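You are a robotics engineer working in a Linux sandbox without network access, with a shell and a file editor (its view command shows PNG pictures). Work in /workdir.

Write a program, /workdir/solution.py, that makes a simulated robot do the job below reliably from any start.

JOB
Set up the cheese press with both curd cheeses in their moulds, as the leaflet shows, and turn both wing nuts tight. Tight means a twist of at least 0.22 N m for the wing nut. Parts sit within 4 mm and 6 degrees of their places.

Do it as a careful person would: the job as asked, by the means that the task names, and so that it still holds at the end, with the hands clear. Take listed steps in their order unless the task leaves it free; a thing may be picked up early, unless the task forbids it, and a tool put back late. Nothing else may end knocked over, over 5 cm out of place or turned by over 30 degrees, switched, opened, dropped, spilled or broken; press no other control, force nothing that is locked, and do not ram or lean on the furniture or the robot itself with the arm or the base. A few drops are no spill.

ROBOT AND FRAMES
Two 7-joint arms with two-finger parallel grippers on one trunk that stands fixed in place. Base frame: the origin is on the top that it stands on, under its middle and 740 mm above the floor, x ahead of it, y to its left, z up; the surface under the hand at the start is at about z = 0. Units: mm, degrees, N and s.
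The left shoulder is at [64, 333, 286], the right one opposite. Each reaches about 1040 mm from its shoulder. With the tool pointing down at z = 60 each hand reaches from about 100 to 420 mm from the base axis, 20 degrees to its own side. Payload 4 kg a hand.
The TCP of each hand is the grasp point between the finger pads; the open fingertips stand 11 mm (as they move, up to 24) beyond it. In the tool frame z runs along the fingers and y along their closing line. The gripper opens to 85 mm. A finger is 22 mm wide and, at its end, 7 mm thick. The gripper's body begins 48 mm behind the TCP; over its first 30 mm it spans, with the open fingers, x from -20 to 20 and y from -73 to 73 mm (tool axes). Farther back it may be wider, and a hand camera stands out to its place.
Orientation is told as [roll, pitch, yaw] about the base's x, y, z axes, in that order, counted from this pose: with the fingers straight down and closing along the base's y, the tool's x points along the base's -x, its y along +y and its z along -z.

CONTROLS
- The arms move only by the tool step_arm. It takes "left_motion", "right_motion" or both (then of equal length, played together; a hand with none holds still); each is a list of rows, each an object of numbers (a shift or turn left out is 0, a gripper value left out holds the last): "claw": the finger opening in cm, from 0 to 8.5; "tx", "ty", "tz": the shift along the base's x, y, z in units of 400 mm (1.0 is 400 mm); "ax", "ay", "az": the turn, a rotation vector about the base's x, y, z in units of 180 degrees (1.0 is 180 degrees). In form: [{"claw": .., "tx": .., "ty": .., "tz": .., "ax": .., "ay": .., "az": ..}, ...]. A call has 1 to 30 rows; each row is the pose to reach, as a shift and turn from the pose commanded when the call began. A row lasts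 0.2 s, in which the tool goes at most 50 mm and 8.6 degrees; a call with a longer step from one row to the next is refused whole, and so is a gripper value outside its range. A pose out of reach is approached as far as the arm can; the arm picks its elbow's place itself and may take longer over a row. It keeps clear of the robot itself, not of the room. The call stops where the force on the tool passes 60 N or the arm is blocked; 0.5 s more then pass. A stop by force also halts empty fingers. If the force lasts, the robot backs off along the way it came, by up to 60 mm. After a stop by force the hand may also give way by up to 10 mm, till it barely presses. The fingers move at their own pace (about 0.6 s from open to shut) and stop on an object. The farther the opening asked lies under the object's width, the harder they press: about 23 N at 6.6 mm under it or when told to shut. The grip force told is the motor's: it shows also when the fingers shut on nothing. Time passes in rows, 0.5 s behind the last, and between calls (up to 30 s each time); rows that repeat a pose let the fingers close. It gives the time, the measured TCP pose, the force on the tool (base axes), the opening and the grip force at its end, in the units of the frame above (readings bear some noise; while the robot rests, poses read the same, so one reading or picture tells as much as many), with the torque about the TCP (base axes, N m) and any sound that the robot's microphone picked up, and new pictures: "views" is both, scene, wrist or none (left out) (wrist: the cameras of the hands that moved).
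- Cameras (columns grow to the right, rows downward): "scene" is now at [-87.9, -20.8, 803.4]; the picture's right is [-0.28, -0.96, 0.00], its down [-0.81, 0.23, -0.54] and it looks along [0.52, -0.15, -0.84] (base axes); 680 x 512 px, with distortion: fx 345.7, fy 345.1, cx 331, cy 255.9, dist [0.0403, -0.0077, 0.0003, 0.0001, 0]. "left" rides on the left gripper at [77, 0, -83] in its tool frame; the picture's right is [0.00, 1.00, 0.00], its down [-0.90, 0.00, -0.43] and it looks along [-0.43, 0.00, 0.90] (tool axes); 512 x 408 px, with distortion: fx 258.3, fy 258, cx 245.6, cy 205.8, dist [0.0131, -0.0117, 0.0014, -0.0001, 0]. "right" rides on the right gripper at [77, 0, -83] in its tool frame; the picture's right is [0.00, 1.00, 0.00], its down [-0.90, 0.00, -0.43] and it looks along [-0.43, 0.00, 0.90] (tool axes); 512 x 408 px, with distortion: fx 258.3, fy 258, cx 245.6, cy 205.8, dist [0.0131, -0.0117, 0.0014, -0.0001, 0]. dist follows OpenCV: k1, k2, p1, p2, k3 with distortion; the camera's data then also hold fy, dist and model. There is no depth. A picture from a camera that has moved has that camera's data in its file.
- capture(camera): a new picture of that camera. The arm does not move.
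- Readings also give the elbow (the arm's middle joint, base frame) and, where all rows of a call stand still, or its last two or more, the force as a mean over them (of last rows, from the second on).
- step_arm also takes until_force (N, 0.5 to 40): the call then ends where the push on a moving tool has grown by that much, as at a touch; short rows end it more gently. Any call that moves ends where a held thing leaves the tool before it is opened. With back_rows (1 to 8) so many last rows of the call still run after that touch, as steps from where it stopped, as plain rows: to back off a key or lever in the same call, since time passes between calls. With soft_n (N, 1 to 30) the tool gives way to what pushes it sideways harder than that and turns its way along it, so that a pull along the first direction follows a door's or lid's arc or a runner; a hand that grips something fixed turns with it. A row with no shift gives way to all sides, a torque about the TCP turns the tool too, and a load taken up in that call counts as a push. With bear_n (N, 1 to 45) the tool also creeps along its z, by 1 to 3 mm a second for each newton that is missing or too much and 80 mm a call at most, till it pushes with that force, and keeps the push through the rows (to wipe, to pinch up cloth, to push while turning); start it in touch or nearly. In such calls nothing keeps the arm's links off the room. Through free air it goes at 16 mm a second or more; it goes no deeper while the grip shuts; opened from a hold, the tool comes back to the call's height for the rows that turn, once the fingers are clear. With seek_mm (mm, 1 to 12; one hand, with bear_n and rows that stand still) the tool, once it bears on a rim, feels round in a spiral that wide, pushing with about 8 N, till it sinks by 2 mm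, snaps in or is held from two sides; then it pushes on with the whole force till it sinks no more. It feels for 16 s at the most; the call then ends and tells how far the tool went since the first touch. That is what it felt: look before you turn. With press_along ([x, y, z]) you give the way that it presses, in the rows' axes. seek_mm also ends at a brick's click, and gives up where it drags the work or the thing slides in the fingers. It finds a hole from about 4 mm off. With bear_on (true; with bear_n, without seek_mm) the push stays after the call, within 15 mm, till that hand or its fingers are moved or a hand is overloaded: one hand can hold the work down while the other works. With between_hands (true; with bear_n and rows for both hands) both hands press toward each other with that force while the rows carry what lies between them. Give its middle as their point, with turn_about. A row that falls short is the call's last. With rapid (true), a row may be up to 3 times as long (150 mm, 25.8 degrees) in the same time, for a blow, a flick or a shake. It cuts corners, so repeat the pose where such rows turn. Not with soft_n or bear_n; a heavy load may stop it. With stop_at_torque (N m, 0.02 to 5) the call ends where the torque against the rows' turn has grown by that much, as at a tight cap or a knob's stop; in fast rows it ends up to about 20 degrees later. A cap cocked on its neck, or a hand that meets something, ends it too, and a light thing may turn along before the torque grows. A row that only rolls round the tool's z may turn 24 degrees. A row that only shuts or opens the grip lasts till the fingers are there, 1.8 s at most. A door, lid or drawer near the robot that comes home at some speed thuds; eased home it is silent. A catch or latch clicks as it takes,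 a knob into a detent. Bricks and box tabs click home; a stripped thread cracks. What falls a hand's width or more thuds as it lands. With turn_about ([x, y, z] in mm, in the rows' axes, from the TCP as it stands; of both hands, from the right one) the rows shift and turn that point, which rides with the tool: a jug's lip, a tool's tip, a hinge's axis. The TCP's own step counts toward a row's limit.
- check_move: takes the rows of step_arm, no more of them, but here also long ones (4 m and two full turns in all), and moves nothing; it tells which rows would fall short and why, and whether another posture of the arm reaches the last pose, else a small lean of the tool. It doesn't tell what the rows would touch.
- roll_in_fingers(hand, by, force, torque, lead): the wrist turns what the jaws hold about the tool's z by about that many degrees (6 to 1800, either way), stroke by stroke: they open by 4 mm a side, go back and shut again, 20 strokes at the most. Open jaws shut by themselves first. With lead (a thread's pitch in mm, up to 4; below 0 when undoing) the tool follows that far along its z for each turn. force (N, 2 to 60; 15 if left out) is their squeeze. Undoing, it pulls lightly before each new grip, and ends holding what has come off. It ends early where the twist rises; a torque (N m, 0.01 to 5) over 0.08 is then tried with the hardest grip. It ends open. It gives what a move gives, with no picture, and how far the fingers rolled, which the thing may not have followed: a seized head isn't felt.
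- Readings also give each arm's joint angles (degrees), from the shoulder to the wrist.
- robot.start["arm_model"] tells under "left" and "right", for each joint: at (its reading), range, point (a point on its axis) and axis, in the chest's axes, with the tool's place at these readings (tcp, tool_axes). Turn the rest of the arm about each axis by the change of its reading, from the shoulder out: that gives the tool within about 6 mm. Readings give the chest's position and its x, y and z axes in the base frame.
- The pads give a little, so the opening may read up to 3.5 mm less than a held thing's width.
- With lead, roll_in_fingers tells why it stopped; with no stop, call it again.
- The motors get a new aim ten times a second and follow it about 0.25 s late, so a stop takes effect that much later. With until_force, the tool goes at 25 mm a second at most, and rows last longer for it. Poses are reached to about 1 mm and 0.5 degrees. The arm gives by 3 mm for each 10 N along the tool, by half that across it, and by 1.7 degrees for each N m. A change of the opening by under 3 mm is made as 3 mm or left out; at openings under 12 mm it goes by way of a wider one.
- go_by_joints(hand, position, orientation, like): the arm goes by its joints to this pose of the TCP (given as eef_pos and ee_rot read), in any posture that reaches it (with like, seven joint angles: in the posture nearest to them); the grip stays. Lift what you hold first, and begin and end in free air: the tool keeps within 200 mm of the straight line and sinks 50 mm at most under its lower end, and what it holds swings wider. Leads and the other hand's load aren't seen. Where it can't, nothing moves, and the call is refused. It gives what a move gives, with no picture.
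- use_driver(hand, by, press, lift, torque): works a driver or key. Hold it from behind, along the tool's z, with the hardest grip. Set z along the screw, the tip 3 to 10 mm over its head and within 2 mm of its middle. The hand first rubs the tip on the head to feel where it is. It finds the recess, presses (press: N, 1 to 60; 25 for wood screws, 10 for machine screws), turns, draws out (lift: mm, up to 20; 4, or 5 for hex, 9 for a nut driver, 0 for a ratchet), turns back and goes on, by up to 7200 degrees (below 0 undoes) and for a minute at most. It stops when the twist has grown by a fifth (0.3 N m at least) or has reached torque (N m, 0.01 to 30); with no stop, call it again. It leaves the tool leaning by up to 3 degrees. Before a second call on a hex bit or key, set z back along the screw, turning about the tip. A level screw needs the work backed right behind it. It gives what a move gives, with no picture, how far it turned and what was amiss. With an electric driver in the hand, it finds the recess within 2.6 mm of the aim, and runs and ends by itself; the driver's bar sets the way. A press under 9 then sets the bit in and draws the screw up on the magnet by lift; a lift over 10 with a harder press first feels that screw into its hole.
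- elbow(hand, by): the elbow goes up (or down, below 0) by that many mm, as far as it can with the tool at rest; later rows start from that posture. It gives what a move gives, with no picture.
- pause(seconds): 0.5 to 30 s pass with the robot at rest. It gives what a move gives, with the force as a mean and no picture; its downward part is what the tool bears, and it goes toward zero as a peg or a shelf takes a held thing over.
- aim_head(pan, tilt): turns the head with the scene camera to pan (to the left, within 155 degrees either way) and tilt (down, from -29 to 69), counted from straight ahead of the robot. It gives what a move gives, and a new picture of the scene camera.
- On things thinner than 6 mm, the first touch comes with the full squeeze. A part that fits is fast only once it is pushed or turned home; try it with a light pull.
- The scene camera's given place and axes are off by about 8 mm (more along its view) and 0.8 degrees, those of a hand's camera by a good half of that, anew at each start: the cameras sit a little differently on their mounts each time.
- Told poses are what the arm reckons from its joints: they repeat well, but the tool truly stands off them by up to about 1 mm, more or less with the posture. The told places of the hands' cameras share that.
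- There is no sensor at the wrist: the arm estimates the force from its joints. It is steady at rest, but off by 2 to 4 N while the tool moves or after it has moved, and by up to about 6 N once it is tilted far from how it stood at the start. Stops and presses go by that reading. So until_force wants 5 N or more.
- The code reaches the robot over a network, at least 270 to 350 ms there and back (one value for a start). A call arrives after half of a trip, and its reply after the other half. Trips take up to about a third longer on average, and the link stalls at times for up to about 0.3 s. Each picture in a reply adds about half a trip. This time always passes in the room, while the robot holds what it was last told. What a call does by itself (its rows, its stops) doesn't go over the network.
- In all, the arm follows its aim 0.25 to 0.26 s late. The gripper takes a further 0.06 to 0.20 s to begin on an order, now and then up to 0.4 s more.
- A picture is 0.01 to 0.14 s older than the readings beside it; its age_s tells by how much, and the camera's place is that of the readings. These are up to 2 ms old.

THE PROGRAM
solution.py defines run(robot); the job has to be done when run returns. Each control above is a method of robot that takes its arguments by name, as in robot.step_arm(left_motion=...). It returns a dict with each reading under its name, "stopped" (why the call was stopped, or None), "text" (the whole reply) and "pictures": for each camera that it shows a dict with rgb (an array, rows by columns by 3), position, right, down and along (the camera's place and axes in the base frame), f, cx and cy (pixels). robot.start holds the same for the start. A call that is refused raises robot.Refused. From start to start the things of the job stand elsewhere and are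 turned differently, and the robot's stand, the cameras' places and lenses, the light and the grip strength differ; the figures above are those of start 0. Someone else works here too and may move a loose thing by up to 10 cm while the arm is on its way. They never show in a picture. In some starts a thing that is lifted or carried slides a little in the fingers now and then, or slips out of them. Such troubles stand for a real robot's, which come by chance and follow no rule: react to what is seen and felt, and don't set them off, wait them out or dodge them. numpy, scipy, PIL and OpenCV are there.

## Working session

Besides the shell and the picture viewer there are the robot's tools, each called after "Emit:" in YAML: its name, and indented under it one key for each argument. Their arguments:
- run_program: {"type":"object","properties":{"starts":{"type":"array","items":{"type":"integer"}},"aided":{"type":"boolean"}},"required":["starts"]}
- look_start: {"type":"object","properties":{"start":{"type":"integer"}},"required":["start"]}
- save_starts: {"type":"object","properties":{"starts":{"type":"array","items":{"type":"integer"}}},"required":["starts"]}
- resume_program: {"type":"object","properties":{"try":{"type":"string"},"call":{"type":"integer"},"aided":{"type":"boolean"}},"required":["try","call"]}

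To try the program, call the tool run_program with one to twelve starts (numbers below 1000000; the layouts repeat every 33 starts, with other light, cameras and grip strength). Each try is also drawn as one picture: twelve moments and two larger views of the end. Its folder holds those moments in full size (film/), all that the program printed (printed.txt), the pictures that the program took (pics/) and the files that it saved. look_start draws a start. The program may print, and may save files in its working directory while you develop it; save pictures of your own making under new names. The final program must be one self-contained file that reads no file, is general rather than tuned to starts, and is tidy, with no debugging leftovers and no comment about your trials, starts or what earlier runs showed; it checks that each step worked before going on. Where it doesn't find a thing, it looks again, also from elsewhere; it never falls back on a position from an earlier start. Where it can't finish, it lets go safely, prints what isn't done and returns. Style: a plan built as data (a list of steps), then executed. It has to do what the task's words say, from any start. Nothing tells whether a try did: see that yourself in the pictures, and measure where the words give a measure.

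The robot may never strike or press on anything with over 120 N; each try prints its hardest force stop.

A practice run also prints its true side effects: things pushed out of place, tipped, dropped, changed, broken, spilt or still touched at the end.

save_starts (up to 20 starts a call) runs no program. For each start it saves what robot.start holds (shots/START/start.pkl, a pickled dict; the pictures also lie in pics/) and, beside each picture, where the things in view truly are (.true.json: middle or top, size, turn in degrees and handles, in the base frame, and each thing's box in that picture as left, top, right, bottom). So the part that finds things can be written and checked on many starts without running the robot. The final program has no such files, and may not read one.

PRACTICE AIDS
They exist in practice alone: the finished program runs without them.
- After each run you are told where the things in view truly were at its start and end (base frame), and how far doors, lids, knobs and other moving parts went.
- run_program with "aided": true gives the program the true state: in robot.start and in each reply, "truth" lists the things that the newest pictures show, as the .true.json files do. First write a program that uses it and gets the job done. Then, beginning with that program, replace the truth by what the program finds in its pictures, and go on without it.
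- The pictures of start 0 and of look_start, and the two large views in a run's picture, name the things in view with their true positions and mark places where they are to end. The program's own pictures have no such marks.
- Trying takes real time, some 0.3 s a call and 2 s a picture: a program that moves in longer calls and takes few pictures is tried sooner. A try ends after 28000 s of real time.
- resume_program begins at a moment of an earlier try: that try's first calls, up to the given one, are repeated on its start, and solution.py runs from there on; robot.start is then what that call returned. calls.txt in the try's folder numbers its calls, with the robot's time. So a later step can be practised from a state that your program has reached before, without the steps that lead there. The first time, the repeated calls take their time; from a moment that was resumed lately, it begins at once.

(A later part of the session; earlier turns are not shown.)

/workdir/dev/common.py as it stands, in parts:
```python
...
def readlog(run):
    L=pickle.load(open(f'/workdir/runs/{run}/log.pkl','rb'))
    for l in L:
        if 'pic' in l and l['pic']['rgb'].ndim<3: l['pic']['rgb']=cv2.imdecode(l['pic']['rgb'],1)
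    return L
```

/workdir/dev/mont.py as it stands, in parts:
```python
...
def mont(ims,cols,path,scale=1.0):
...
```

```bash
cd /workdir; ls -la src dev; cat src/a_geometry.py src/b_parts.py
```

```text
dev:
total 76
drwxr-xr-x 2 agent agent  4096 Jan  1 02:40 .
drwxr-xr-x 9 agent agent  4096 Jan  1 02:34 ..
-rw-r--r-- 1 agent agent  2062 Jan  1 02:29 ba0.py
-rw-r--r-- 1 agent agent  1983 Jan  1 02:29 cam0.py
-rw-r--r-- 1 agent agent  1578 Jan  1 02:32 col.py
-rw-r--r-- 1 agent agent  3683 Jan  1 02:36 collect.py
-rw-r--r-- 1 agent agent   421 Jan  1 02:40 common.py
-rw-r--r-- 1 agent agent   901 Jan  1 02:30 drift.py
-rw-r--r-- 1 agent agent  1177 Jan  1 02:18 explore_lib.py
-rw-r--r-- 1 agent agent  2897 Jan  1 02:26 kin0.py
-rw-r--r-- 1 agent agent   279 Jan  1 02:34 load.py
-rw-r--r-- 1 agent agent   486 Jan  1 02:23 mont.py
-rw-r--r-- 1 agent agent  1768 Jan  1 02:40 servo.py
-rw-r--r-- 1 agent agent 23079 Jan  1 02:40 sol.py

src:
total 36
drwxr-xr-x 2 agent agent 4096 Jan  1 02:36 .
drwxr-xr-x 9 agent agent 4096 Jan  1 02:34 ..
-rw-r--r-- 1 agent agent 6608 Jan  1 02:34 a_geometry.py
-rw-r--r-- 1 agent agent 1397 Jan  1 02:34 b_parts.py
-rw-r--r-- 1 agent agent 7746 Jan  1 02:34 d_arm.py
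-rw-r--r-- 1 agent agent 7328 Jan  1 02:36 e_motion.py
"""Set up a cheese press as its leaflet shows and turn both wing nuts tight.

Every part is found in the pictures, measured again from close by before it is
gripped, measured in the fingers, set into its place under force guard and
checked there.  Lengths are in mm, angles in degrees, poses are 4 x 4 matrices.
"""
from dataclasses import dataclass, field
from functools import lru_cache
from itertools import product

import cv2
import numpy as np
from scipy import ndimage
from scipy.optimize import least_squares
from scipy.spatial.transform import Rotation


class Trouble(Exception):
    """Something did not go as planned."""


# ------------------------------------------------------------------ poses

def shift(x=0.0, y=0.0, z=0.0):
    pose = np.eye(4)
    pose[:3, 3] = x, y, z
    return pose


def turn(x=0.0, y=0.0, z=0.0):
    """The turn by a rotation vector."""
    pose = np.eye(4)
    pose[:3, :3] = Rotation.from_rotvec([x, y, z], degrees=True).as_matrix()
    return pose


def flat(x, y, yaw=0.0, z=0.0):
    return shift(x, y, z) @ turn(z=yaw)


def inverse(pose):
    return np.linalg.inv(pose)


def carry(pose, points):
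    return points @ pose[:3, :3].T + pose[:3, 3]


def nudged(pose, change):
    """The pose shifted and turned about its own origin, along the outer axes."""
    result = turn(*change[3:]) @ pose
    result[:3, 3] = pose[:3, 3] + change[:3]
    return result


def difference(start, end):
    """The change that nudges one pose into another."""
    spin = Rotation.from_matrix(end[:3, :3] @ start[:3, :3].T).as_rotvec(degrees=True)
    return np.r_[end[:3, 3] - start[:3, 3], spin]


def length(vectors):
    return np.sqrt(np.sum(np.square(vectors), axis=-1))


def unit(vectors):
    return vectors / np.maximum(length(vectors), 1e-9)[..., None]


def yaw_of(pose):
    return np.degrees(np.arctan2(pose[1, 0], pose[0, 0]))


def lean_of(pose):
    """The angle between the pose's z axis and the vertical, either way up."""
    return np.degrees(np.arccos(min(1.0, abs(pose[2, 2]))))


def apart(first, second):
    """The level distance of two poses."""
    return length(first[:2, 3] - second[:2, 3])


# ------------------------------------------------------------------ solids

class Solid:
    """A block, or a cylinder along z that may have a bore, centred on `place`."""

    def __init__(self, half, place, is_round=False, bore=0.0):
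        self.half, self.place = np.array(half, float), place
        self.is_round, self.bore = is_round, bore
        self.back = inverse(place)

    def moved(self, pose):
        return Solid(self.half, pose @ self.place, self.is_round, self.bore)

    def distance(self, points):
        """Signed distance of points from the surface."""
        local = np.abs(carry(self.back, points))
        if self.is_round:
            radial = np.hypot(local[..., 0], local[..., 1])
            side = radial - self.half[0]
            if self.bore:
                side = np.maximum(side, self.bore - radial)
            beyond = np.stack([side, local[..., 2] - self.half[2]], -1)
        else:
            beyond = local - self.half
        return length(np.maximum(beyond, 0)) + np.minimum(beyond.max(-1), 0)

    def hides(self, points, eye, skin=0.3):
        """Whether the solid, less a thin skin, stands between the points and the eye."""
        start = carry(self.back, points)
        way = carry(self.back, eye) - start
        way = np.where(np.abs(way) < 1e-9, 1e-9, way)
        half = np.maximum(self.half - skin, 0.05)
        near, far = (-half - start) / way, (half - start) / way
        enter = np.maximum(np.minimum(near, far).max(-1), 0)
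        leave = np.minimum(np.maximum(near, far).min(-1), 1)
        if not self.is_round:
            return enter < leave

        def within(radius):
            square = np.sum(way[:, :2] ** 2, -1)
            middle = -np.sum(start[:, :2] * way[:, :2], -1) / square
            spread = middle ** 2 - (np.sum(start[:, :2] ** 2, -1) - radius ** 2) / square
            spread = np.sqrt(np.maximum(spread, 0))
            return middle - spread, middle + spread

        first, last = within(half[0])
        enter, leave = np.maximum(enter, first), np.minimum(leave, last)
        if not self.bore:
            return enter < leave
        first, last = within(self.bore + skin)
        return (enter < leave) & ((enter < first) | (last < leave))

    def skin(self, spacing):
        """Points spread over the surface."""
        def steps(half):
            return np.linspace(-half, half, int(np.ceil(2 * half / spacing)) + 1)

        if self.is_round:
            radius = self.half[0]
            angles = np.linspace(0, 2 * np.pi, max(8, int(6.3 * radius / spacing)), endpoint=False)
            local = np.array([(radius * np.cos(a), radius * np.sin(a), z)
                              for a in angles for z in steps(self.half[2])])
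        else:
            local = np.array(list(product(*map(steps, self.half))))
            local = local[(np.abs(local) > self.half - 1e-6).any(1)]
        return carry(self.place, local)


def block(xs, ys, zs, pose=None):
    low, high = np.sort([xs, ys, zs]).T
    place = shift(*(low + high) / 2)
    return Solid((high - low) / 2, place if pose is None else pose @ place)


def slab(long, wide, z0, z1):
    return block((-long / 2, long / 2), (-wide / 2, wide / 2), (z0, z1))


def disc(radius, z0, z1, x=0.0, y=0.0, bore=0.0):
    return Solid((radius, radius, (z1 - z0) / 2), shift(x, y, (z0 + z1) / 2), True, bore)


def along(start, end):
    """The pose midway between two points whose z axis runs through both."""
    start, end = np.asarray(start, float), np.asarray(end, float)
    place = shift(*(start + end) / 2)
    place[:3, :3] = Rotation.align_vectors([end - start], [[0, 0, 1]])[0].as_matrix()
    return place


def rod(start, end, radius):
    return Solid((radius, radius, length(np.subtract(end, start)) / 2), along(start, end), True)


def clearance(points, radii, solids, enough=40.0):
    """For each set of spheres (sets, spheres, 3), its least distance from the solids."""
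    least = np.full(len(points), float(enough))
    radii = np.broadcast_to(radii, points.shape[1:2])
    low, high = points.min(0) - radii[:, None], points.max(0) + radii[:, None]
    for solid in solids:
        centre, reach = solid.place[:3, 3], np.abs(solid.place[:3, :3]) @ solid.half + enough
        near = ((low < centre + reach) & (high > centre - reach)).all(1)
        if near.any():
            least = np.minimum(least, (solid.distance(points[:, near]) - radii[near]).min(1))
    return least


# ------------------------------------------------------------------ the parts

SLAB_TOP, POST_TOP, POST_SPAN, RING_SPAN = 20.0, 161.0, 104.0, 40.0
SIDES = (-1, 1)
PINS = [(a * x, b * y) for x, y in ((88, 25), (55, 50)) for a in SIDES for b in SIDES]
LEAFLET_FACE = shift(0, -85, 0) @ turn(x=58)

SOLIDS = {
    "base": [slab(270, 140, 0, SLAB_TOP)]
    + [disc(4, SLAB_TOP, POST_TOP, s * POST_SPAN) for s in SIDES]
    + [disc(4, SLAB_TOP, 30, x, y) for x, y in PINS],
    "tray": [slab(164, 88, 0, 3)]
    + [block((-82, 82), (s * 41, s * 44), (0, 18)) for s in SIDES]
    + [block((s * 79, s * 82), (-44, 44), (0, 18)) for s in SIDES]
    + [disc(34, 3, 8, s * RING_SPAN, bore=31.5) for s in SIDES],
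    "mould": [disc(30, 0, 48, bore=27.5)],
    "cheese": [disc(25.5, 0, 34)],
    "follower": [disc(26, 0, 10), disc(14, 10, 28)],
    "wooden bar": [slab(244, 34, 0, 16)],
    "spring": [disc(10.2, 0, 24, bore=6.5)],
    "red bar": [slab(244, 28, 0, 12)],
    "wing nut": [disc(9, 0, 10, bore=4)] + [block((s * 9, s * 23), (-2.5, 2.5), (4, 18)) for s in SIDES],
    "board": [slab(170, 80, 0, 10)],
    "leaflet": [block((-210, 210), (0, 312), (-8, 0), LEAFLET_FACE), block((-210, 210), (-60, 100), (0, 30))],
}


@dataclass(eq=False)
class Thing:
    kind: str
    pose: np.ndarray

    @property
    def solids(self):
        return [solid.moved(self.pose) for solid in SOLIDS[self.kind]]
```

```bash
cd /workdir; cat src/d_arm.py src/e_motion.py
```

```text
# ------------------------------------------------------------------ the robot's body

HANDS = ("left", "right")
DOWN = np.diag([-1.0, 1.0, -1.0, 1.0])
WIDE_OPEN = 85.0
MAST = [disc(50, 0, 80), block((-100, 87), (-27, 27), (78, 104)), disc(25, 100, 122, -75),
        rod((0, 0, 100), (-165, 0, 770), 24), disc(110, 720, 900, -150)]


def tip_reach(opening):
    """How far the fingertips stand beyond the grasp point; they swing on 57 mm links."""
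    return np.sqrt(57.15 ** 2 - (opening / 2 - 6) ** 2) - 33.0


@lru_cache(maxsize=256)
def hand_solids(opening):
    """Fingers, linkage, body and cameras in the tool frame."""
    tip, gap = tip_reach(opening), opening / 2
    solids = [block((-16, 16), (-28, 28), (-75, -48)), block((-20, 20), (-42, 42), (-102, -70)),
              disc(39, -205, -100), block((-59, -30), (-19, 19), (-123, -83)),
              block((62, 100), (-16, 16), (-118, -84)), block((35, 82), (-48, 48), (-176, -138))]
    for s in SIDES:
        knuckle = (0, s * (gap + 24), tip - 46)
        solids += [block((-11, 11), (s * gap, s * (gap + 7)), (tip - 6, tip)),
                   block((-11, 11), (s * gap, s * (gap + 13)), (tip - 40, tip - 6)),
                   block((-16, 16), (s * (gap + 1), s * (gap + 30)), (tip - 54, tip - 41))]
        for start, end, half in (((0, s * (55 + 0.08 * opening), -66 - 0.3 * opening), knuckle, (15, 8)),
                                 ((0, s * 13, -78), (0, s * (gap + 8), tip - 48), (19.5, 7))):
            solids.append(Solid((*half, length(np.subtract(end, start)) / 2), along(start, end)))
    return solids


@lru_cache(maxsize=256)
def hand_skin(opening):
    return np.vstack([solid.skin(11 if solid.place[2, 3] > -40 else 19) for solid in hand_solids(opening)])


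@lru_cache(maxsize=None)
def part_skin(kind):
    return np.vstack([solid.skin(11) for solid in SOLIDS[kind]])


class Arm:
    """The kinematics of one arm; joint angles and poses come in batches."""

    LINK_RADII = np.array([52.0] * 6 + [47.0] * 6 + [43.0] * 3)

    def __init__(self, model, chest):
        self.limits = np.array(model["range"], float)
        self.rest = np.array(model["at"], float)
        self.points = carry(chest, np.array(model["point"], float))
        self.axes = unit(np.array(model["axis"], float) @ chest[:3, :3].T)
        self.tool = shift(*model["tcp"])
        self.tool[:3, :3] = Rotation.from_matrix(np.transpose(model["tool_axes"])).as_matrix()
        self.tool = chest @ self.tool
        tool, points, axes = (value[0] for value in self.chain(np.zeros((1, 7))))
        self.signs = np.sign([axis[1 if joint % 2 else 2] for joint, axis in enumerate(axes)])
        self.upright = tool[:3, :3]
        self.shoulder = np.r_[points[0, :2], points[1, 2]]
        self.upper, self.fore, self.wrist = np.diff([*points[[1, 3, 5], 2], tool[2, 3]])
        self.column = [disc(52, 0, 200, *self.shoulder[:2]), disc(58, 200, 340, *self.shoulder[:2])]

    def chain(self, joints):
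        """Tool poses, and a point on and the direction of each joint's axis."""
        angles = np.radians(joints - self.rest)
        spin, offset = np.tile(np.eye(3), (len(joints), 1, 1)), np.zeros((len(joints), 3))
        points, axes = [], []
        for angle, point, axis in zip(angles.T, self.points, self.axes):
            points.append(spin @ point + offset)
            axes.append(spin @ axis)
            spin = spin @ Rotation.from_rotvec(angle[:, None] * axis).as_matrix()
            offset = points[-1] - spin @ point
        moves = np.tile(np.eye(4), (len(joints), 1, 1))
        moves[:, :3, :3], moves[:, :3, 3] = spin, offset
        return moves @ self.tool, np.stack(points, 1), np.stack(axes, 1)

    def pose(self, joints):
        return self.chain(np.array([joints], float))[0][0]

    def settle(self, joints, poses, rounds, keep_elbow=False):
        """The nearest joint angles that give the poses, and how far they miss."""
        for _ in range(rounds):
            tools, points, axes = self.chain(joints)
            spins = Rotation.from_matrix(poses[:, :3, :3] @ tools[:, :3, :3].transpose(0, 2, 1))
            miss = np.c_[poses[:, :3, 3] - tools[:, :3, 3], 200 * spins.as_rotvec()]
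            rates = np.concatenate([np.cross(axes, tools[:, None, :3, 3] - points), 200 * axes], 2)
            if keep_elbow:
                rates[:, 2] = 0
            push = np.linalg.solve(rates.transpose(0, 2, 1) @ rates + 25 * np.eye(6), miss[..., None])
            joints = joints + np.clip(np.degrees(rates @ push)[..., 0], -20, 20)
        return joints, length(miss)

    def solve(self, poses, swivel=0.0):
        """Joint angles with the elbow up, and their room to the limits (negative: out of reach)."""
        wrists = poses[:, :3, 3] - self.wrist * poses[:, :3, 2] - self.shoulder
        cosine = (length(wrists) ** 2 - self.upper ** 2 - self.fore ** 2) / (2 * self.upper * self.fore)
        bend = np.arccos(np.clip(cosine, -0.9, 0.995))
        roll = np.full(len(poses), np.radians(swivel))
        ahead, aside = self.fore * np.sin(bend) * np.cos(roll), self.fore * np.sin(bend) * np.sin(roll)
        up = self.upper + self.fore * np.cos(bend)
        lift = np.arccos(np.clip(wrists[:, 2] / np.hypot(ahead, up), -1, 1)) - np.arctan2(ahead, up)
        swing = np.arctan2(wrists[:, 1], wrists[:, 0]) - np.arctan2(aside, ahead * np.cos(lift) + up * np.sin(lift))
        forearm = Rotation.from_euler("ZYZ", np.c_[swing, lift, roll]) * Rotation.from_euler("y", bend[:, None])
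        rest = forearm.inv().as_matrix() @ poses[:, :3, :3] @ self.upright.T
        side = np.where(rest[:, 0, 2] < 0, -1, 1)
        wrist = np.c_[np.arctan2(side * rest[:, 1, 2], side * rest[:, 0, 2]),
                      side * np.arccos(np.clip(rest[:, 2, 2], -1, 1)),
                      np.arctan2(side * rest[:, 2, 1], -side * rest[:, 2, 0])]
        joints = np.degrees(np.c_[swing, lift, roll, bend, wrist]) * self.signs
        joints, miss = self.settle(joints, poses, 6, keep_elbow=True)
        joints = (joints + 180) % 360 - 180
        return joints, np.where(miss < 0.5, self.room(joints), -1.0)

    def room(self, joints):
        """Degrees left to the nearest joint limit; a stretched elbow counts as one."""
        spare = np.minimum(joints - self.limits[:, 0], self.limits[:, 1] - joints)
        spare[..., 3] = np.minimum(spare[..., 3], joints[..., 3] - 18)
        return spare.min(-1)

    def follow(self, joints, poses):
        """The joint angles through which the arm goes along the poses."""
        track = [np.array([joints], float)]
        for pose in poses:
            reached, miss = self.settle(track[-1], pose[None], 3)
            if miss[0] > 1.5:
                return None
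            track.append(reached)
        return np.vstack(track[1:])

    def spheres(self, joints):
        """Tool poses, and the centres of spheres that cover upper arm, forearm and wrist."""
        tools, points, _ = self.chain(joints)
        flange = tools[:, :3, 3] - 215 * tools[:, :3, 2]
        links = ((points[:, 1], points[:, 3], np.linspace(0.3, 1, 6)),
                 (points[:, 3], points[:, 5], np.linspace(0.16, 1, 6)),
                 (points[:, 5], flange, np.linspace(0.33, 1, 3)))
        return tools, np.stack([a + (b - a) * part for a, b, parts in links for part in parts], 1)

    def links(self, joints):
        """The arm at these joint angles as solids, without the hand."""
        tool, points, _ = (value[0] for value in self.chain(np.array([joints], float)))
        ends = [points[1], points[3], points[5], tool[:3, 3] - 215 * tool[:3, 2]]
        return [rod(a - 40 * unit(b - a), b + 40 * unit(b - a), radius)
                for a, b, radius in zip(ends, ends[1:], (54, 48, 43))]


# ------------------------------------------------------------------ planning and moving

class Space:
    """What one arm has to keep clear of."""

    def __init__(self, arm, things, body):
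        self.arm, self.things, self.body = arm, things, body

    def hand_gap(self, tools, opening, load=None):
        """Clearance of the hand, and of the points of its load, at each tool pose."""
        skin = hand_skin(round(opening))
        if load is not None:
            skin = np.vstack([skin, load])
        points = skin @ tools[:, :3, :3].transpose(0, 2, 1) + tools[:, None, :3, 3]
        return np.minimum(clearance(points, 0.0, self.things),
                          clearance(points, 6.0, self.body + self.arm.column))

    def arm_gap(self, joints):
        """Clearance of the arm's links, also between the hand and the upper arm."""
        tools, centres = self.arm.spheres(joints)
        radii = Arm.LINK_RADII
        hand = np.stack([tools[:, :3, 3] - back * tools[:, :3, 2] for back in (0, 70, 140)], 1)
        return np.min([clearance(centres, radii + 6, self.things + self.body),
                       clearance(centres[:, 8:], radii[8:] + 6, self.arm.column),
                       length(hand[:, :, None] - centres[:, None, :6]).min((1, 2)) - 115,
                       (centres[..., 2] - radii).min(1)], 0)

    def gap(self, joints, opening, load=None):
        tools = self.arm.chain(joints)[0]
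        lowest = tools[:, 2, 3] - 26
        if load is not None:
            lowest = np.minimum(lowest, (tools[:, 2, :3] @ load.T).min(1) + tools[:, 2, 3])
        return np.min([self.hand_gap(tools, opening, load), self.arm_gap(joints), lowest], 0)

    def raised(self, joints, height, nearest, farthest):
        """The posture with the tool at least that high and the wrist within a ring round the shoulder."""
        pose = self.arm.pose(joints)
        pose[2, 3] = max(pose[2, 3], height)
        wrist = pose[:3, 3] - self.arm.wrist * pose[:3, 2] - self.arm.shoulder
        farthest = min(farthest, np.sqrt(max(680 ** 2 - wrist[2] ** 2, nearest ** 2)))
        radius = length(wrist[:2])
        pose[:2, 3] += wrist[:2] * (np.clip(radius, nearest, farthest) / radius - 1)
        reached, miss = self.arm.settle(joints[None], pose[None], 10, keep_elbow=True)
        return reached[0] if miss[0] < 1 and self.arm.room(reached)[0] > 1 else None

    def route(self, start, goal, opening, load=None):
        """The shortest clear chain of postures from start to goal, or None."""
        margin = min(16.0, *(self.gap(np.array([start, goal]), opening, load) - 2))
        options = [[]]
        for height, ring in product((0, 130, 210, 270, 350), ((250, 700), (300, 360), (450, 700), (560, 700))):
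            first, middle, last = (self.raised(joints, height, *ring) for joints in (start, (start + goal) / 2, goal))
            options += [vias for vias in ([first], [middle], [last], [first, last], [first, middle, last])
                        if all(via is not None for via in vias)]

        def effort(chain):
            steps = np.abs(np.diff(chain, axis=0))
            return np.sum(steps.max(1) + 0.3 * steps[:, :4].sum(1) + 15)

        for chain in sorted((np.array([start, *vias, goal]) for vias in options), key=effort):
            if all(self.gap(between(a, b, spacing), opening, load).min() >= margin
                   for spacing in (9.0, 1.2) for a, b in zip(chain, chain[1:])):
                return chain[1:]
        return None


def between(start, goal, spacing):
    """Postures on the straight way through joint space; the wrist's joints may step wider."""
    span = np.max(np.abs(goal - start) * [1, 1, 1, 1, 0.6, 0.6, 0.25])
    return np.linspace(start, goal, int(span / spacing) + 2)[1:]


def line(start, end, shift_step, turn_step=8.0):
    """Evenly spaced poses from behind start up to end."""
    change = difference(start, end)
    count = int(np.ceil(max(length(change[:3]) / shift_step, length(change[3:]) / turn_step, 1e-6)))
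    return [nudged(start, change * (step + 1) / count) for step in range(count)]


class Body:
    """The robot's controls in terms of poses, with its latest readings."""

    def __init__(self, robot):
        self.robot, self.readings = robot, dict(robot.start)
        chest = shift(*robot.start["chest position"])
        chest[:3, :3] = np.transpose(robot.start["chest axes"])
        self.arms = {hand: Arm(robot.start["arm_model"][hand], chest) for hand in HANDS}

    def call(self, control, **arguments):
        reply = getattr(self.robot, control)(**arguments)
        self.readings.update(reply)
        return reply

    def pose(self, hand):
        pose = shift(*self.readings[hand + "_eef_pos"])
        pose[:3, :3] = Rotation.from_euler("xyz", self.readings[hand + "_ee_rot"], degrees=True).as_matrix()
        return pose @ DOWN

    def joints(self, hand):
        return np.array(self.readings[hand + "_joint angles"], float)

    def opening(self, hand):
        return float(np.clip(self.readings[hand + "_width"], 0, WIDE_OPEN))

    def force(self, hand):
        return np.array(self.readings[hand + "_ft_force"], float)

    def hand(self, hand):
        pose = self.pose(hand)
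        return [solid.moved(pose) for solid in hand_solids(round(self.opening(hand)))]

    def solids(self, hand):
        arm = self.arms[hand]
        return arm.column + arm.links(self.joints(hand)) + self.hand(hand)

    @staticmethod
    def row(change, opening=None):
        row = dict(zip(("tx", "ty", "tz", "ax", "ay", "az"), map(float, change / np.repeat([400, 180], 3))))
        return row if opening is None else dict(row, claw=float(opening) / 10)

    def play(self, hand, rows, **options):
        """Play rows on one hand; returns why they were stopped, if they were."""
        return self.call("step_arm", **{hand + "_motion": rows}, **options)["stopped"]

    def glide(self, hand, *targets, step=30.0, opening=None, **options):
        """Take the tool along straight lines through the targets."""
        poses = [self.pose(hand)]
        for target in targets:
            poses += line(poses[-1], target, step)
        for first in range(1, len(poses), 30):
            here = self.pose(hand)
            rows = [self.row(difference(here, pose), opening) for pose in poses[first:first + 30]]
            stopped = self.play(hand, rows, **options)
            if stopped:
                return stopped
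        return None

    def set_fingers(self, hand, opening, rows=2):
        return self.play(hand, [self.row(np.zeros(6), opening)] * rows)

    def swing(self, hand, joints, splits=2):
        """Go straight through joint space; a way that the robot refuses is tried in halves."""
        pose = self.arms[hand].pose(joints)
        angles = Rotation.from_matrix((pose @ DOWN)[:3, :3]).as_euler("xyz", degrees=True)
        try:
            return self.call("go_by_joints", hand=hand, position=pose[:3, 3].tolist(),
                             orientation=angles.tolist(), like=joints.tolist())["stopped"]
        except self.robot.Refused as refusal:
            if not splits:
                raise Trouble(f"the {hand} arm found no way: {refusal}") from None
        return self.swing(hand, (self.joints(hand) + joints) / 2, splits - 1) or self.swing(hand, joints, splits - 1)
```

```bash
cd /workdir; cat dev/common.py dev/mont.py dev/cam0.py dev/load.py dev/collect.py; cat shots/0/pics/000_scene.true.json | head -60
```

```text
import json,pickle,numpy as np,cv2
def truth(s):
    return json.load(open(f'/workdir/shots/{s}/pics/000_scene.true.json'))['things']
def start(s):
    return pickle.load(open(f'/workdir/shots/{s}/start.pkl','rb'))
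def readlog(run):
    L=pickle.load(open(f'/workdir/runs/{run}/log.pkl','rb'))
    for l in L:
        if 'pic' in l and l['pic']['rgb'].ndim<3: l['pic']['rgb']=cv2.imdecode(l['pic']['rgb'],1)
    return L
import cv2,numpy as np
def mont(ims,cols,path,scale=1.0):
    ims=[cv2.resize(i,None,fx=scale,fy=scale,interpolation=cv2.INTER_CUBIC if scale>=1 else cv2.INTER_AREA) if scale!=1 else i for i in ims]
    h=max(i.shape[0] for i in ims); w=max(i.shape[1] for i in ims)
    rows=(len(ims)+cols-1)//cols
    out=np.zeros((rows*h,cols*w,3),np.uint8)
    for k,i in enumerate(ims):
        out[k//cols*h:k//cols*h+i.shape[0],k%cols*w:k%cols*w+i.shape[1]]=i
    cv2.imwrite(path,out[:,:,::-1])
import numpy as np,cv2
class Cam:
    def __init__(s,p):
        s.rgb=p['rgb']; s.o=np.array(p['position'],float); R=np.array([p['right'],p['down'],p['along']],float)
        u,_,vt=np.linalg.svd(R); s.R=u@vt
        s.K=np.array([[p['f'],0,p['cx']],[0,p['fy'],p['cy']],[0,0,1.]]); s.d=np.array(p['dist'],float)
    def proj(s,P):
        P=np.asarray(P,float); c=(P-s.o)@s.R.T; x,y=c[...,0]/c[...,2],c[...,1]/c[...,2]
        k1,k2,p1,p2,k3=s.d; r=x*x+y*y; g=1+r*(k1+r*(k2+r*k3))
        return np.stack([s.K[0,0]*(x*g+2*p1*x*y+p2*(r+2*x*x))+s.K[0,2],s.K[1,1]*(y*g+p1*(r+2*y*y)+2*p2*x*y)+s.K[1,2]],-1)
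    def ray(s,uv):
        n=cv2.undistortPoints(np.asarray(uv,float).reshape(-1,1,2),s.K,s.d).reshape(-1,2)
        return np.c_[n,np.ones(len(n))]@s.R
    def hit(s,uv,z):
        r=s.ray(uv); return s.o+r*((z-s.o[2])/r[:,2])[:,None]
    def rect(s,c,z,half,ppm,yaw=0):
        hx,hy=(half,half) if np.isscalar(half) else half
        a=np.radians(yaw); X,Y=np.meshgrid(np.arange(-hx,hx,1/ppm),-np.arange(-hy,hy,1/ppm))
        P=np.stack([c[0]+X*np.cos(a)-Y*np.sin(a),c[1]+X*np.sin(a)+Y*np.cos(a),X*0+z],-1)
        m=s.proj(P).astype(np.float32)
        return cv2.remap(s.rgb,m[...,0],m[...,1],cv2.INTER_CUBIC)
def plane(c,o,e1,e2,xr,yr,ppm,grid=20,gain=1.0):
    X,Y=np.meshgrid(np.arange(xr[0],xr[1],1/ppm),np.arange(yr[1],yr[0],-1/ppm))
    P=np.array(o)+X[...,None]*np.array(e1)+Y[...,None]*np.array(e2)
    m=c.proj(P).astype(np.float32); im=cv2.remap(c.rgb,m[...,0],m[...,1],cv2.INTER_CUBIC)
    im=(255*(im/255.)**gain).astype(np.uint8)
    if grid:
        ov=im.copy()
        for x in range(-2000,2000,grid):
            if xr[0]<=x<xr[1]: u=int((x-xr[0])*ppm); cv2.line(ov,(u,0),(u,im.shape[0]),(0,255,0),1); cv2.putText(im,str(x),(u-8,10),0,.3,(255,255,0))
            if yr[0]<x<=yr[1]: v=int((yr[1]-x)*ppm); cv2.line(ov,(0,v),(im.shape[1],v),(0,255,0),1); cv2.putText(im,str(x),(0,v+3),0,.3,(255,255,0))
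        im=cv2.addWeighted(im,.8,ov,.2,0)
    return im
import glob,os
def source(skip=()):
    return ''.join(open(f).read() for f in sorted(glob.glob('/workdir/src/[a-y]_*.py')) if os.path.basename(f)[0] not in skip)
def load():
    import sys,importlib
    open('/workdir/dev/sol.py','w').write(source())
    import sol; return sol

import pickle
def true_things(truth):
    names={'cheese press base':'base','whey tray':'tray','wooden press bar':'wooden bar','red top bar':'red bar','cheese mould':'mould','curd cheese':'cheese','wooden follower':'follower','press spring':'spring','wing nut':'wing nut','curd board':'board','cheese press leaflet':'leaflet'}
    return [Thing(names[t['name']],flat(*t['centre'][:2],t['yaw'],max(0,t['foot_top_z'][0]))) for t in truth]
def run(robot):
    B=Body(robot); LOG=[]
    T=true_things(robot.start['truth'])
    leaf=[t for t in T if t.kind=='leaflet'][0]
    def space(h):
        o=HANDS[h=='left']
        return Space(B.arms[h],[s for t in T for s in t.solids]+[block((-1000,1000),(120,300),(0,900),leaf.pose)],MAST+B.solids(o))
    def go(h,poses,need=8):
        sp=space(h); P=np.array(poses); q,room=sp.arm.solve(P); ok=(room>5)&(sp.gap(q,85)>need)
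        for i in sorted(np.nonzero(ok)[0],key=lambda i:np.abs(q[i]-B.joints(h)).max())[:3]:
            r=sp.route(B.joints(h),q[i],85)
            if r is None: continue
            for j in r: 
                st=B.swing(h,j)
                if st: print('STOP',st)
            return True
        print('no go',h,P[0,:3,3]); return False
    def snap(h,tag):
        r=robot.capture(camera=h); LOG.append(dict(tag=tag,hand=h,pic=r['pictures'][h],truth=r.get('truth'),readings={k:v for k,v in B.readings.items() if k not in('pictures','text','truth','arm_model')}))
        for n in true_things(r['truth']):
            m=min((t for t in T if t.kind==n.kind),key=lambda t:apart(t.pose,n.pose))
            if 2<apart(m.pose,n.pose)<130: print('MOVED',n.kind,m.pose[:2,3],n.pose[:2,3],tag,B.readings['time']); m.pose=n.pose
    def park(h):
        s=1 if h=='left' else -1
        go(h,[flat(60+300*np.cos(a),s*(330+300*np.sin(a)),y,300)@DOWN for a in (1.2,) for y in range(0,360,30)])
    for h in HANDS: park(h); 
    snap('scene','parked')
    for h in HANDS:
        base=[t for t in T if t.kind=='base'][0]
        for k,(dx,z) in enumerate(((0,250),(0,200),(40,200),(0,260))):
            x,y=base.pose[:2,3]
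            q,_=B.arms[h].solve(np.array([flat(x,y,a,z)@DOWN for a in range(0,360,10)]))
            a=10*np.argmin(np.abs(q[:,6]-(135-90*k)*(1 if h=='left' else -1)))
            if go(h,[flat(x,y,a,z)@shift(-dx)@DOWN]): snap(h,'base')
        if h=='left':
            for d in ([.3,0,0,0,0,0],[0,.5,0,0,0,0],[0,0,0,0,0,.2],[0,0,0,.2,0,0],[0,0,0,0,0,0],[1,0,0,0,0,.5],[0,0,-10,0,0,0],[0,0,0,0,0,0],[0,0,-10,0,0,0],[20,0,0,0,0,0],[0,0,0,0,0,0],[0,0,20,0,0,0]):
                p=B.pose(h); B.play(h,[B.row(np.array(d,float))]); print('servo',d,difference(p,B.pose(h)).round(2),B.force(h))
        x,y=base.pose[:2,3]
        if go(h,[flat(x,y,a,70)@turn(y=-35)@shift(z=190)@DOWN for a in range(0,360,15)]): snap(h,'base')
        done=set()
        for t in T:
            if t.kind in ('base','leaflet','board') or t.kind in done or (t.pose[1,3]>base.pose[1,3])!=(h=='left'): continue
            if not 260<length(t.pose[:2,3]-B.arms[h].shoulder[:2])<640: continue
            done.add(t.kind); x,y=t.pose[:2,3]
            if 'bar' in t.kind or t.kind=='tray':
                for a,z,p in ((0,110,0),(0,45,0),(90,90,0),(90,90,-35)):
                    if go(h,[t.pose@turn(z=a+f)@shift(-12)@turn(y=p)@shift(z=z)@DOWN for f in (0,180)]): snap(h,t.kind)
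            else:
                for z,p in ((90,0),(50,0),(70,-35)):
                    if go(h,[t.pose@turn(z=f)@turn(y=p)@shift(z=z+20*(t.kind=='mould'))@DOWN for f in range(0,360,30)]): snap(h,t.kind)
        park(h)
    for l in LOG: l['pic']['rgb']=cv2.imencode('.png',l['pic']['rgb'])[1]
    pickle.dump(LOG,open('log.pkl','wb'))
{"time_s": 0.0, "things": [{"name": "cheese press base", "centre": [284.0, -242.0, 80.0], "size": [270.0, 140.0, 161.0], "yaw": -159.0, "tilt": 0, "foot_top_z": [0.0, 161.0], "box": [316, 222, 427, 342]}, {"name": "whey tray", "centre": [393.0, 11.0, 9.0], "size": [164.0, 88.0, 18.0], "yaw": -1.0, "tilt": 0, "foot_top_z": [0.0, 18.0], "box": [242, 243, 286, 305]}, {"name": "wooden press bar", "centre": [517.0, -442.0, 8.0], "size": [244.0, 34.0, 16.0], "yaw": -89.0, "tilt": 0, "foot_top_z": [0.0, 16.0], "box": [366, 187, 446, 217]}, {"name": "red top bar", "centre": [462.0, -734.0, 6.0], "size": [244.0, 28.0, 12.0], "yaw": -177.0, "tilt": 0, "foot_top_z": [0.0, 12.0]}, {"name": "cheese mould", "centre": [549.0, -158.0, 24.0], "size": [60.0, 60.0, 48.0], "yaw": 113.0, "tilt": 0, "foot_top_z": [0.0, 48.0], "box": [300, 198, 321, 225]}, {"name": "curd cheese", "centre": [634.0, -581.0, 17.0], "size": [51.0, 51.0, 34.0], "yaw": -65.0, "tilt": 0, "foot_top_z": [0.0, 34.0], "box": [423, 155, 442, 174]}, {"name": "wooden follower", "centre": [496.0, 290.0, 14.0], "size": [52.0, 52.0, 28.0], "yaw": -142.0, "tilt": 0, "foot_top_z": [0.0, 28.0], "box": [138, 257, 162, 275]}, {"name": "press spring", "centre": [436.0, -648.0, 12.0], "size": [21.0, 20.0, 24.0], "yaw": -138.0, "tilt": 0, "foot_top_z": [0.0, 24.0]}, {"name": "cheese mould", "centre": [388.0, 193.0, 24.0], "size": [60.0, 60.0, 48.0], "yaw": 145.0, "tilt": 0, "foot_top_z": [0.0, 48.0], "box":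 [173, 274, 205, 304]}, {"name": "curd cheese", "centre": [297.0, -584.0, 23.0], "size": [51.0, 51.0, 34.0], "yaw": -82.0, "tilt": 16, "foot_top_z": [-2.0, 48.0], "box": [477, 242, 485, 257]}, {"name": "wooden follower", "centre": [681.0, 139.0, 14.0], "size": [52.0, 52.0, 28.0], "yaw": -91.0, "tilt": 0, "foot_top_z": [0.0, 28.0], "box": [193, 195, 212, 211]}, {"name": "press spring", "centre": [577.0, -489.0, 12.0], "size": [21.0, 20.0, 24.0], "yaw": -123.0, "tilt": 0, "foot_top_z": [0.0, 24.0], "box": [408, 179, 417, 189]}, {"name": "wing nut", "centre": [568.0, 83.0, 9.0], "size": [46.0, 18.0, 18.0], "yaw": -77.0, "tilt": 0, "foot_top_z": [0.0, 18.0], "box": [218, 222, 235, 232]}, {"name": "wing nut", "centre": [710.0, 41.0, 9.0], "size": [46.0, 18.0, 18.0], "yaw": 55.0, "tilt": 0, "foot_top_z": [0.0, 18.0], "box": [227, 185, 242, 193]}, {"name": "curd board", "centre": [289.0, -476.0, 5.0], "size": [170.0, 80.0, 10.0], "yaw": -67.0, "tilt": 0, "foot_top_z": [0.0, 10.0], "box": [418, 237, 482, 291]}, {"name": "cheese press leaflet", "centre": [746.0, -255.0, 133.0], "size": [420.0, 193.0, 265.0], "yaw": -89.0, "tilt": 0, "foot_top_z": [0.0, 265.0], "box": [243, 63, 397, 200]}]}
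```

```bash
cd /workdir; cd dev; cat > t1.py <<'E'
from common import *; from mont import *
for run in ('006_start12','006_start21','006_start27'):
    L=readlog(run)
    print(run,[(i,l['tag'],l['hand'][0]) for i,l in enumerate(L)])
L=readlog('006_start12')
mont([l['pic']['rgb'] for l in L[1:]],7,'../v/a.png',0.55)
E
python3 t1.py
```

```text
006_start12 [(0, 'parked', 's'), (1, 'base', 'l'), (2, 'base', 'l'), (3, 'base', 'l'), (4, 'base', 'l'), (5, 'base', 'l'), (6, 'tray', 'l'), (7, 'tray', 'l'), (8, 'tray', 'l'), (9, 'tray', 'l'), (10, 'follower', 'l'), (11, 'follower', 'l'), (12, 'follower', 'l'), (13, 'mould', 'l'), (14, 'mould', 'l'), (15, 'mould', 'l'), (16, 'wing nut', 'l'), (17, 'wing nut', 'l'), (18, 'wing nut', 'l'), (19, 'base', 'r'), (20, 'base', 'r'), (21, 'base', 'r'), (22, 'base', 'r'), (23, 'base', 'r'), (24, 'wooden bar', 'r'), (25, 'wooden bar', 'r'), (26, 'wooden bar', 'r'), (27, 'wooden bar', 'r'), (28, 'red bar', 'r'), (29, 'red bar', 'r'), (30, 'red bar', 'r'), (31, 'cheese', 'r'), (32, 'cheese', 'r'), (33, 'cheese', 'r')]
006_start21 [(0, 'parked', 's'), (1, 'base', 'l'), (2, 'base', 'l'), (3, 'base', 'l'), (4, 'base', 'l'), (5, 'base', 'l'), (6, 'tray', 'l'), (7, 'tray', 'l'), (8, 'tray', 'l'), (9, 'tray', 'l'), (10, 'mould', 'l'), (11, 'mould', 'l'), (12, 'mould', 'l'), (13, 'follower', 'l'), (14, 'follower', 'l'), (15, 'follower', 'l'), (16, 'wing nut', 'l'), (17, 'wing nut', 'l'), (18, 'wing nut', 'l'), (19, 'base', 'r'), (20, 'base', 'r'), (21, 'base', 'r'), (22, 'base', 'r'), (23, 'base', 'r'), (24, 'red bar', 'r'), (25, 'red bar', 'r'), (26, 'red bar', 'r'), (27, 'cheese', 'r'), (28, 'cheese', 'r'), (29, 'cheese', 'r'), (30, 'spring', 'r'), (31, 'spring', 'r'), (32, 'spring', 'r')]
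006_start27 [(0, 'parked', 's'), (1, 'base', 'l'), (2, 'base', 'l'), (3, 'base', 'l'), (4, 'base', 'l'), (5, 'base', 'l'), (6, 'tray', 'l'), (7, 'tray', 'l'), (8, 'tray', 'l'), (9, 'tray', 'l'), (10, 'mould', 'l'), (11, 'mould', 'l'), (12, 'mould', 'l'), (13, 'follower', 'l'), (14, 'follower', 'l'), (15, 'follower', 'l'), (16, 'wing nut', 'l'), (17, 'wing nut', 'l'), (18, 'wing nut', 'l'), (19, 'base', 'r'), (20, 'base', 'r'), (21, 'base', 'r'), (22, 'base', 'r'), (23, 'base', 'r'), (24, 'wooden bar', 'r'), (25, 'wooden bar', 'r'), (26, 'wooden bar', 'r'), (27, 'wooden bar', 'r'), (28, 'red bar', 'r'), (29, 'red bar', 'r'), (30, 'red bar', 'r'), (31, 'cheese', 'r'), (32, 'cheese', 'r'), (33, 'cheese', 'r'), (34, 'spring', 'r'), (35, 'spring', 'r'), (36, 'spring', 'r')]
```

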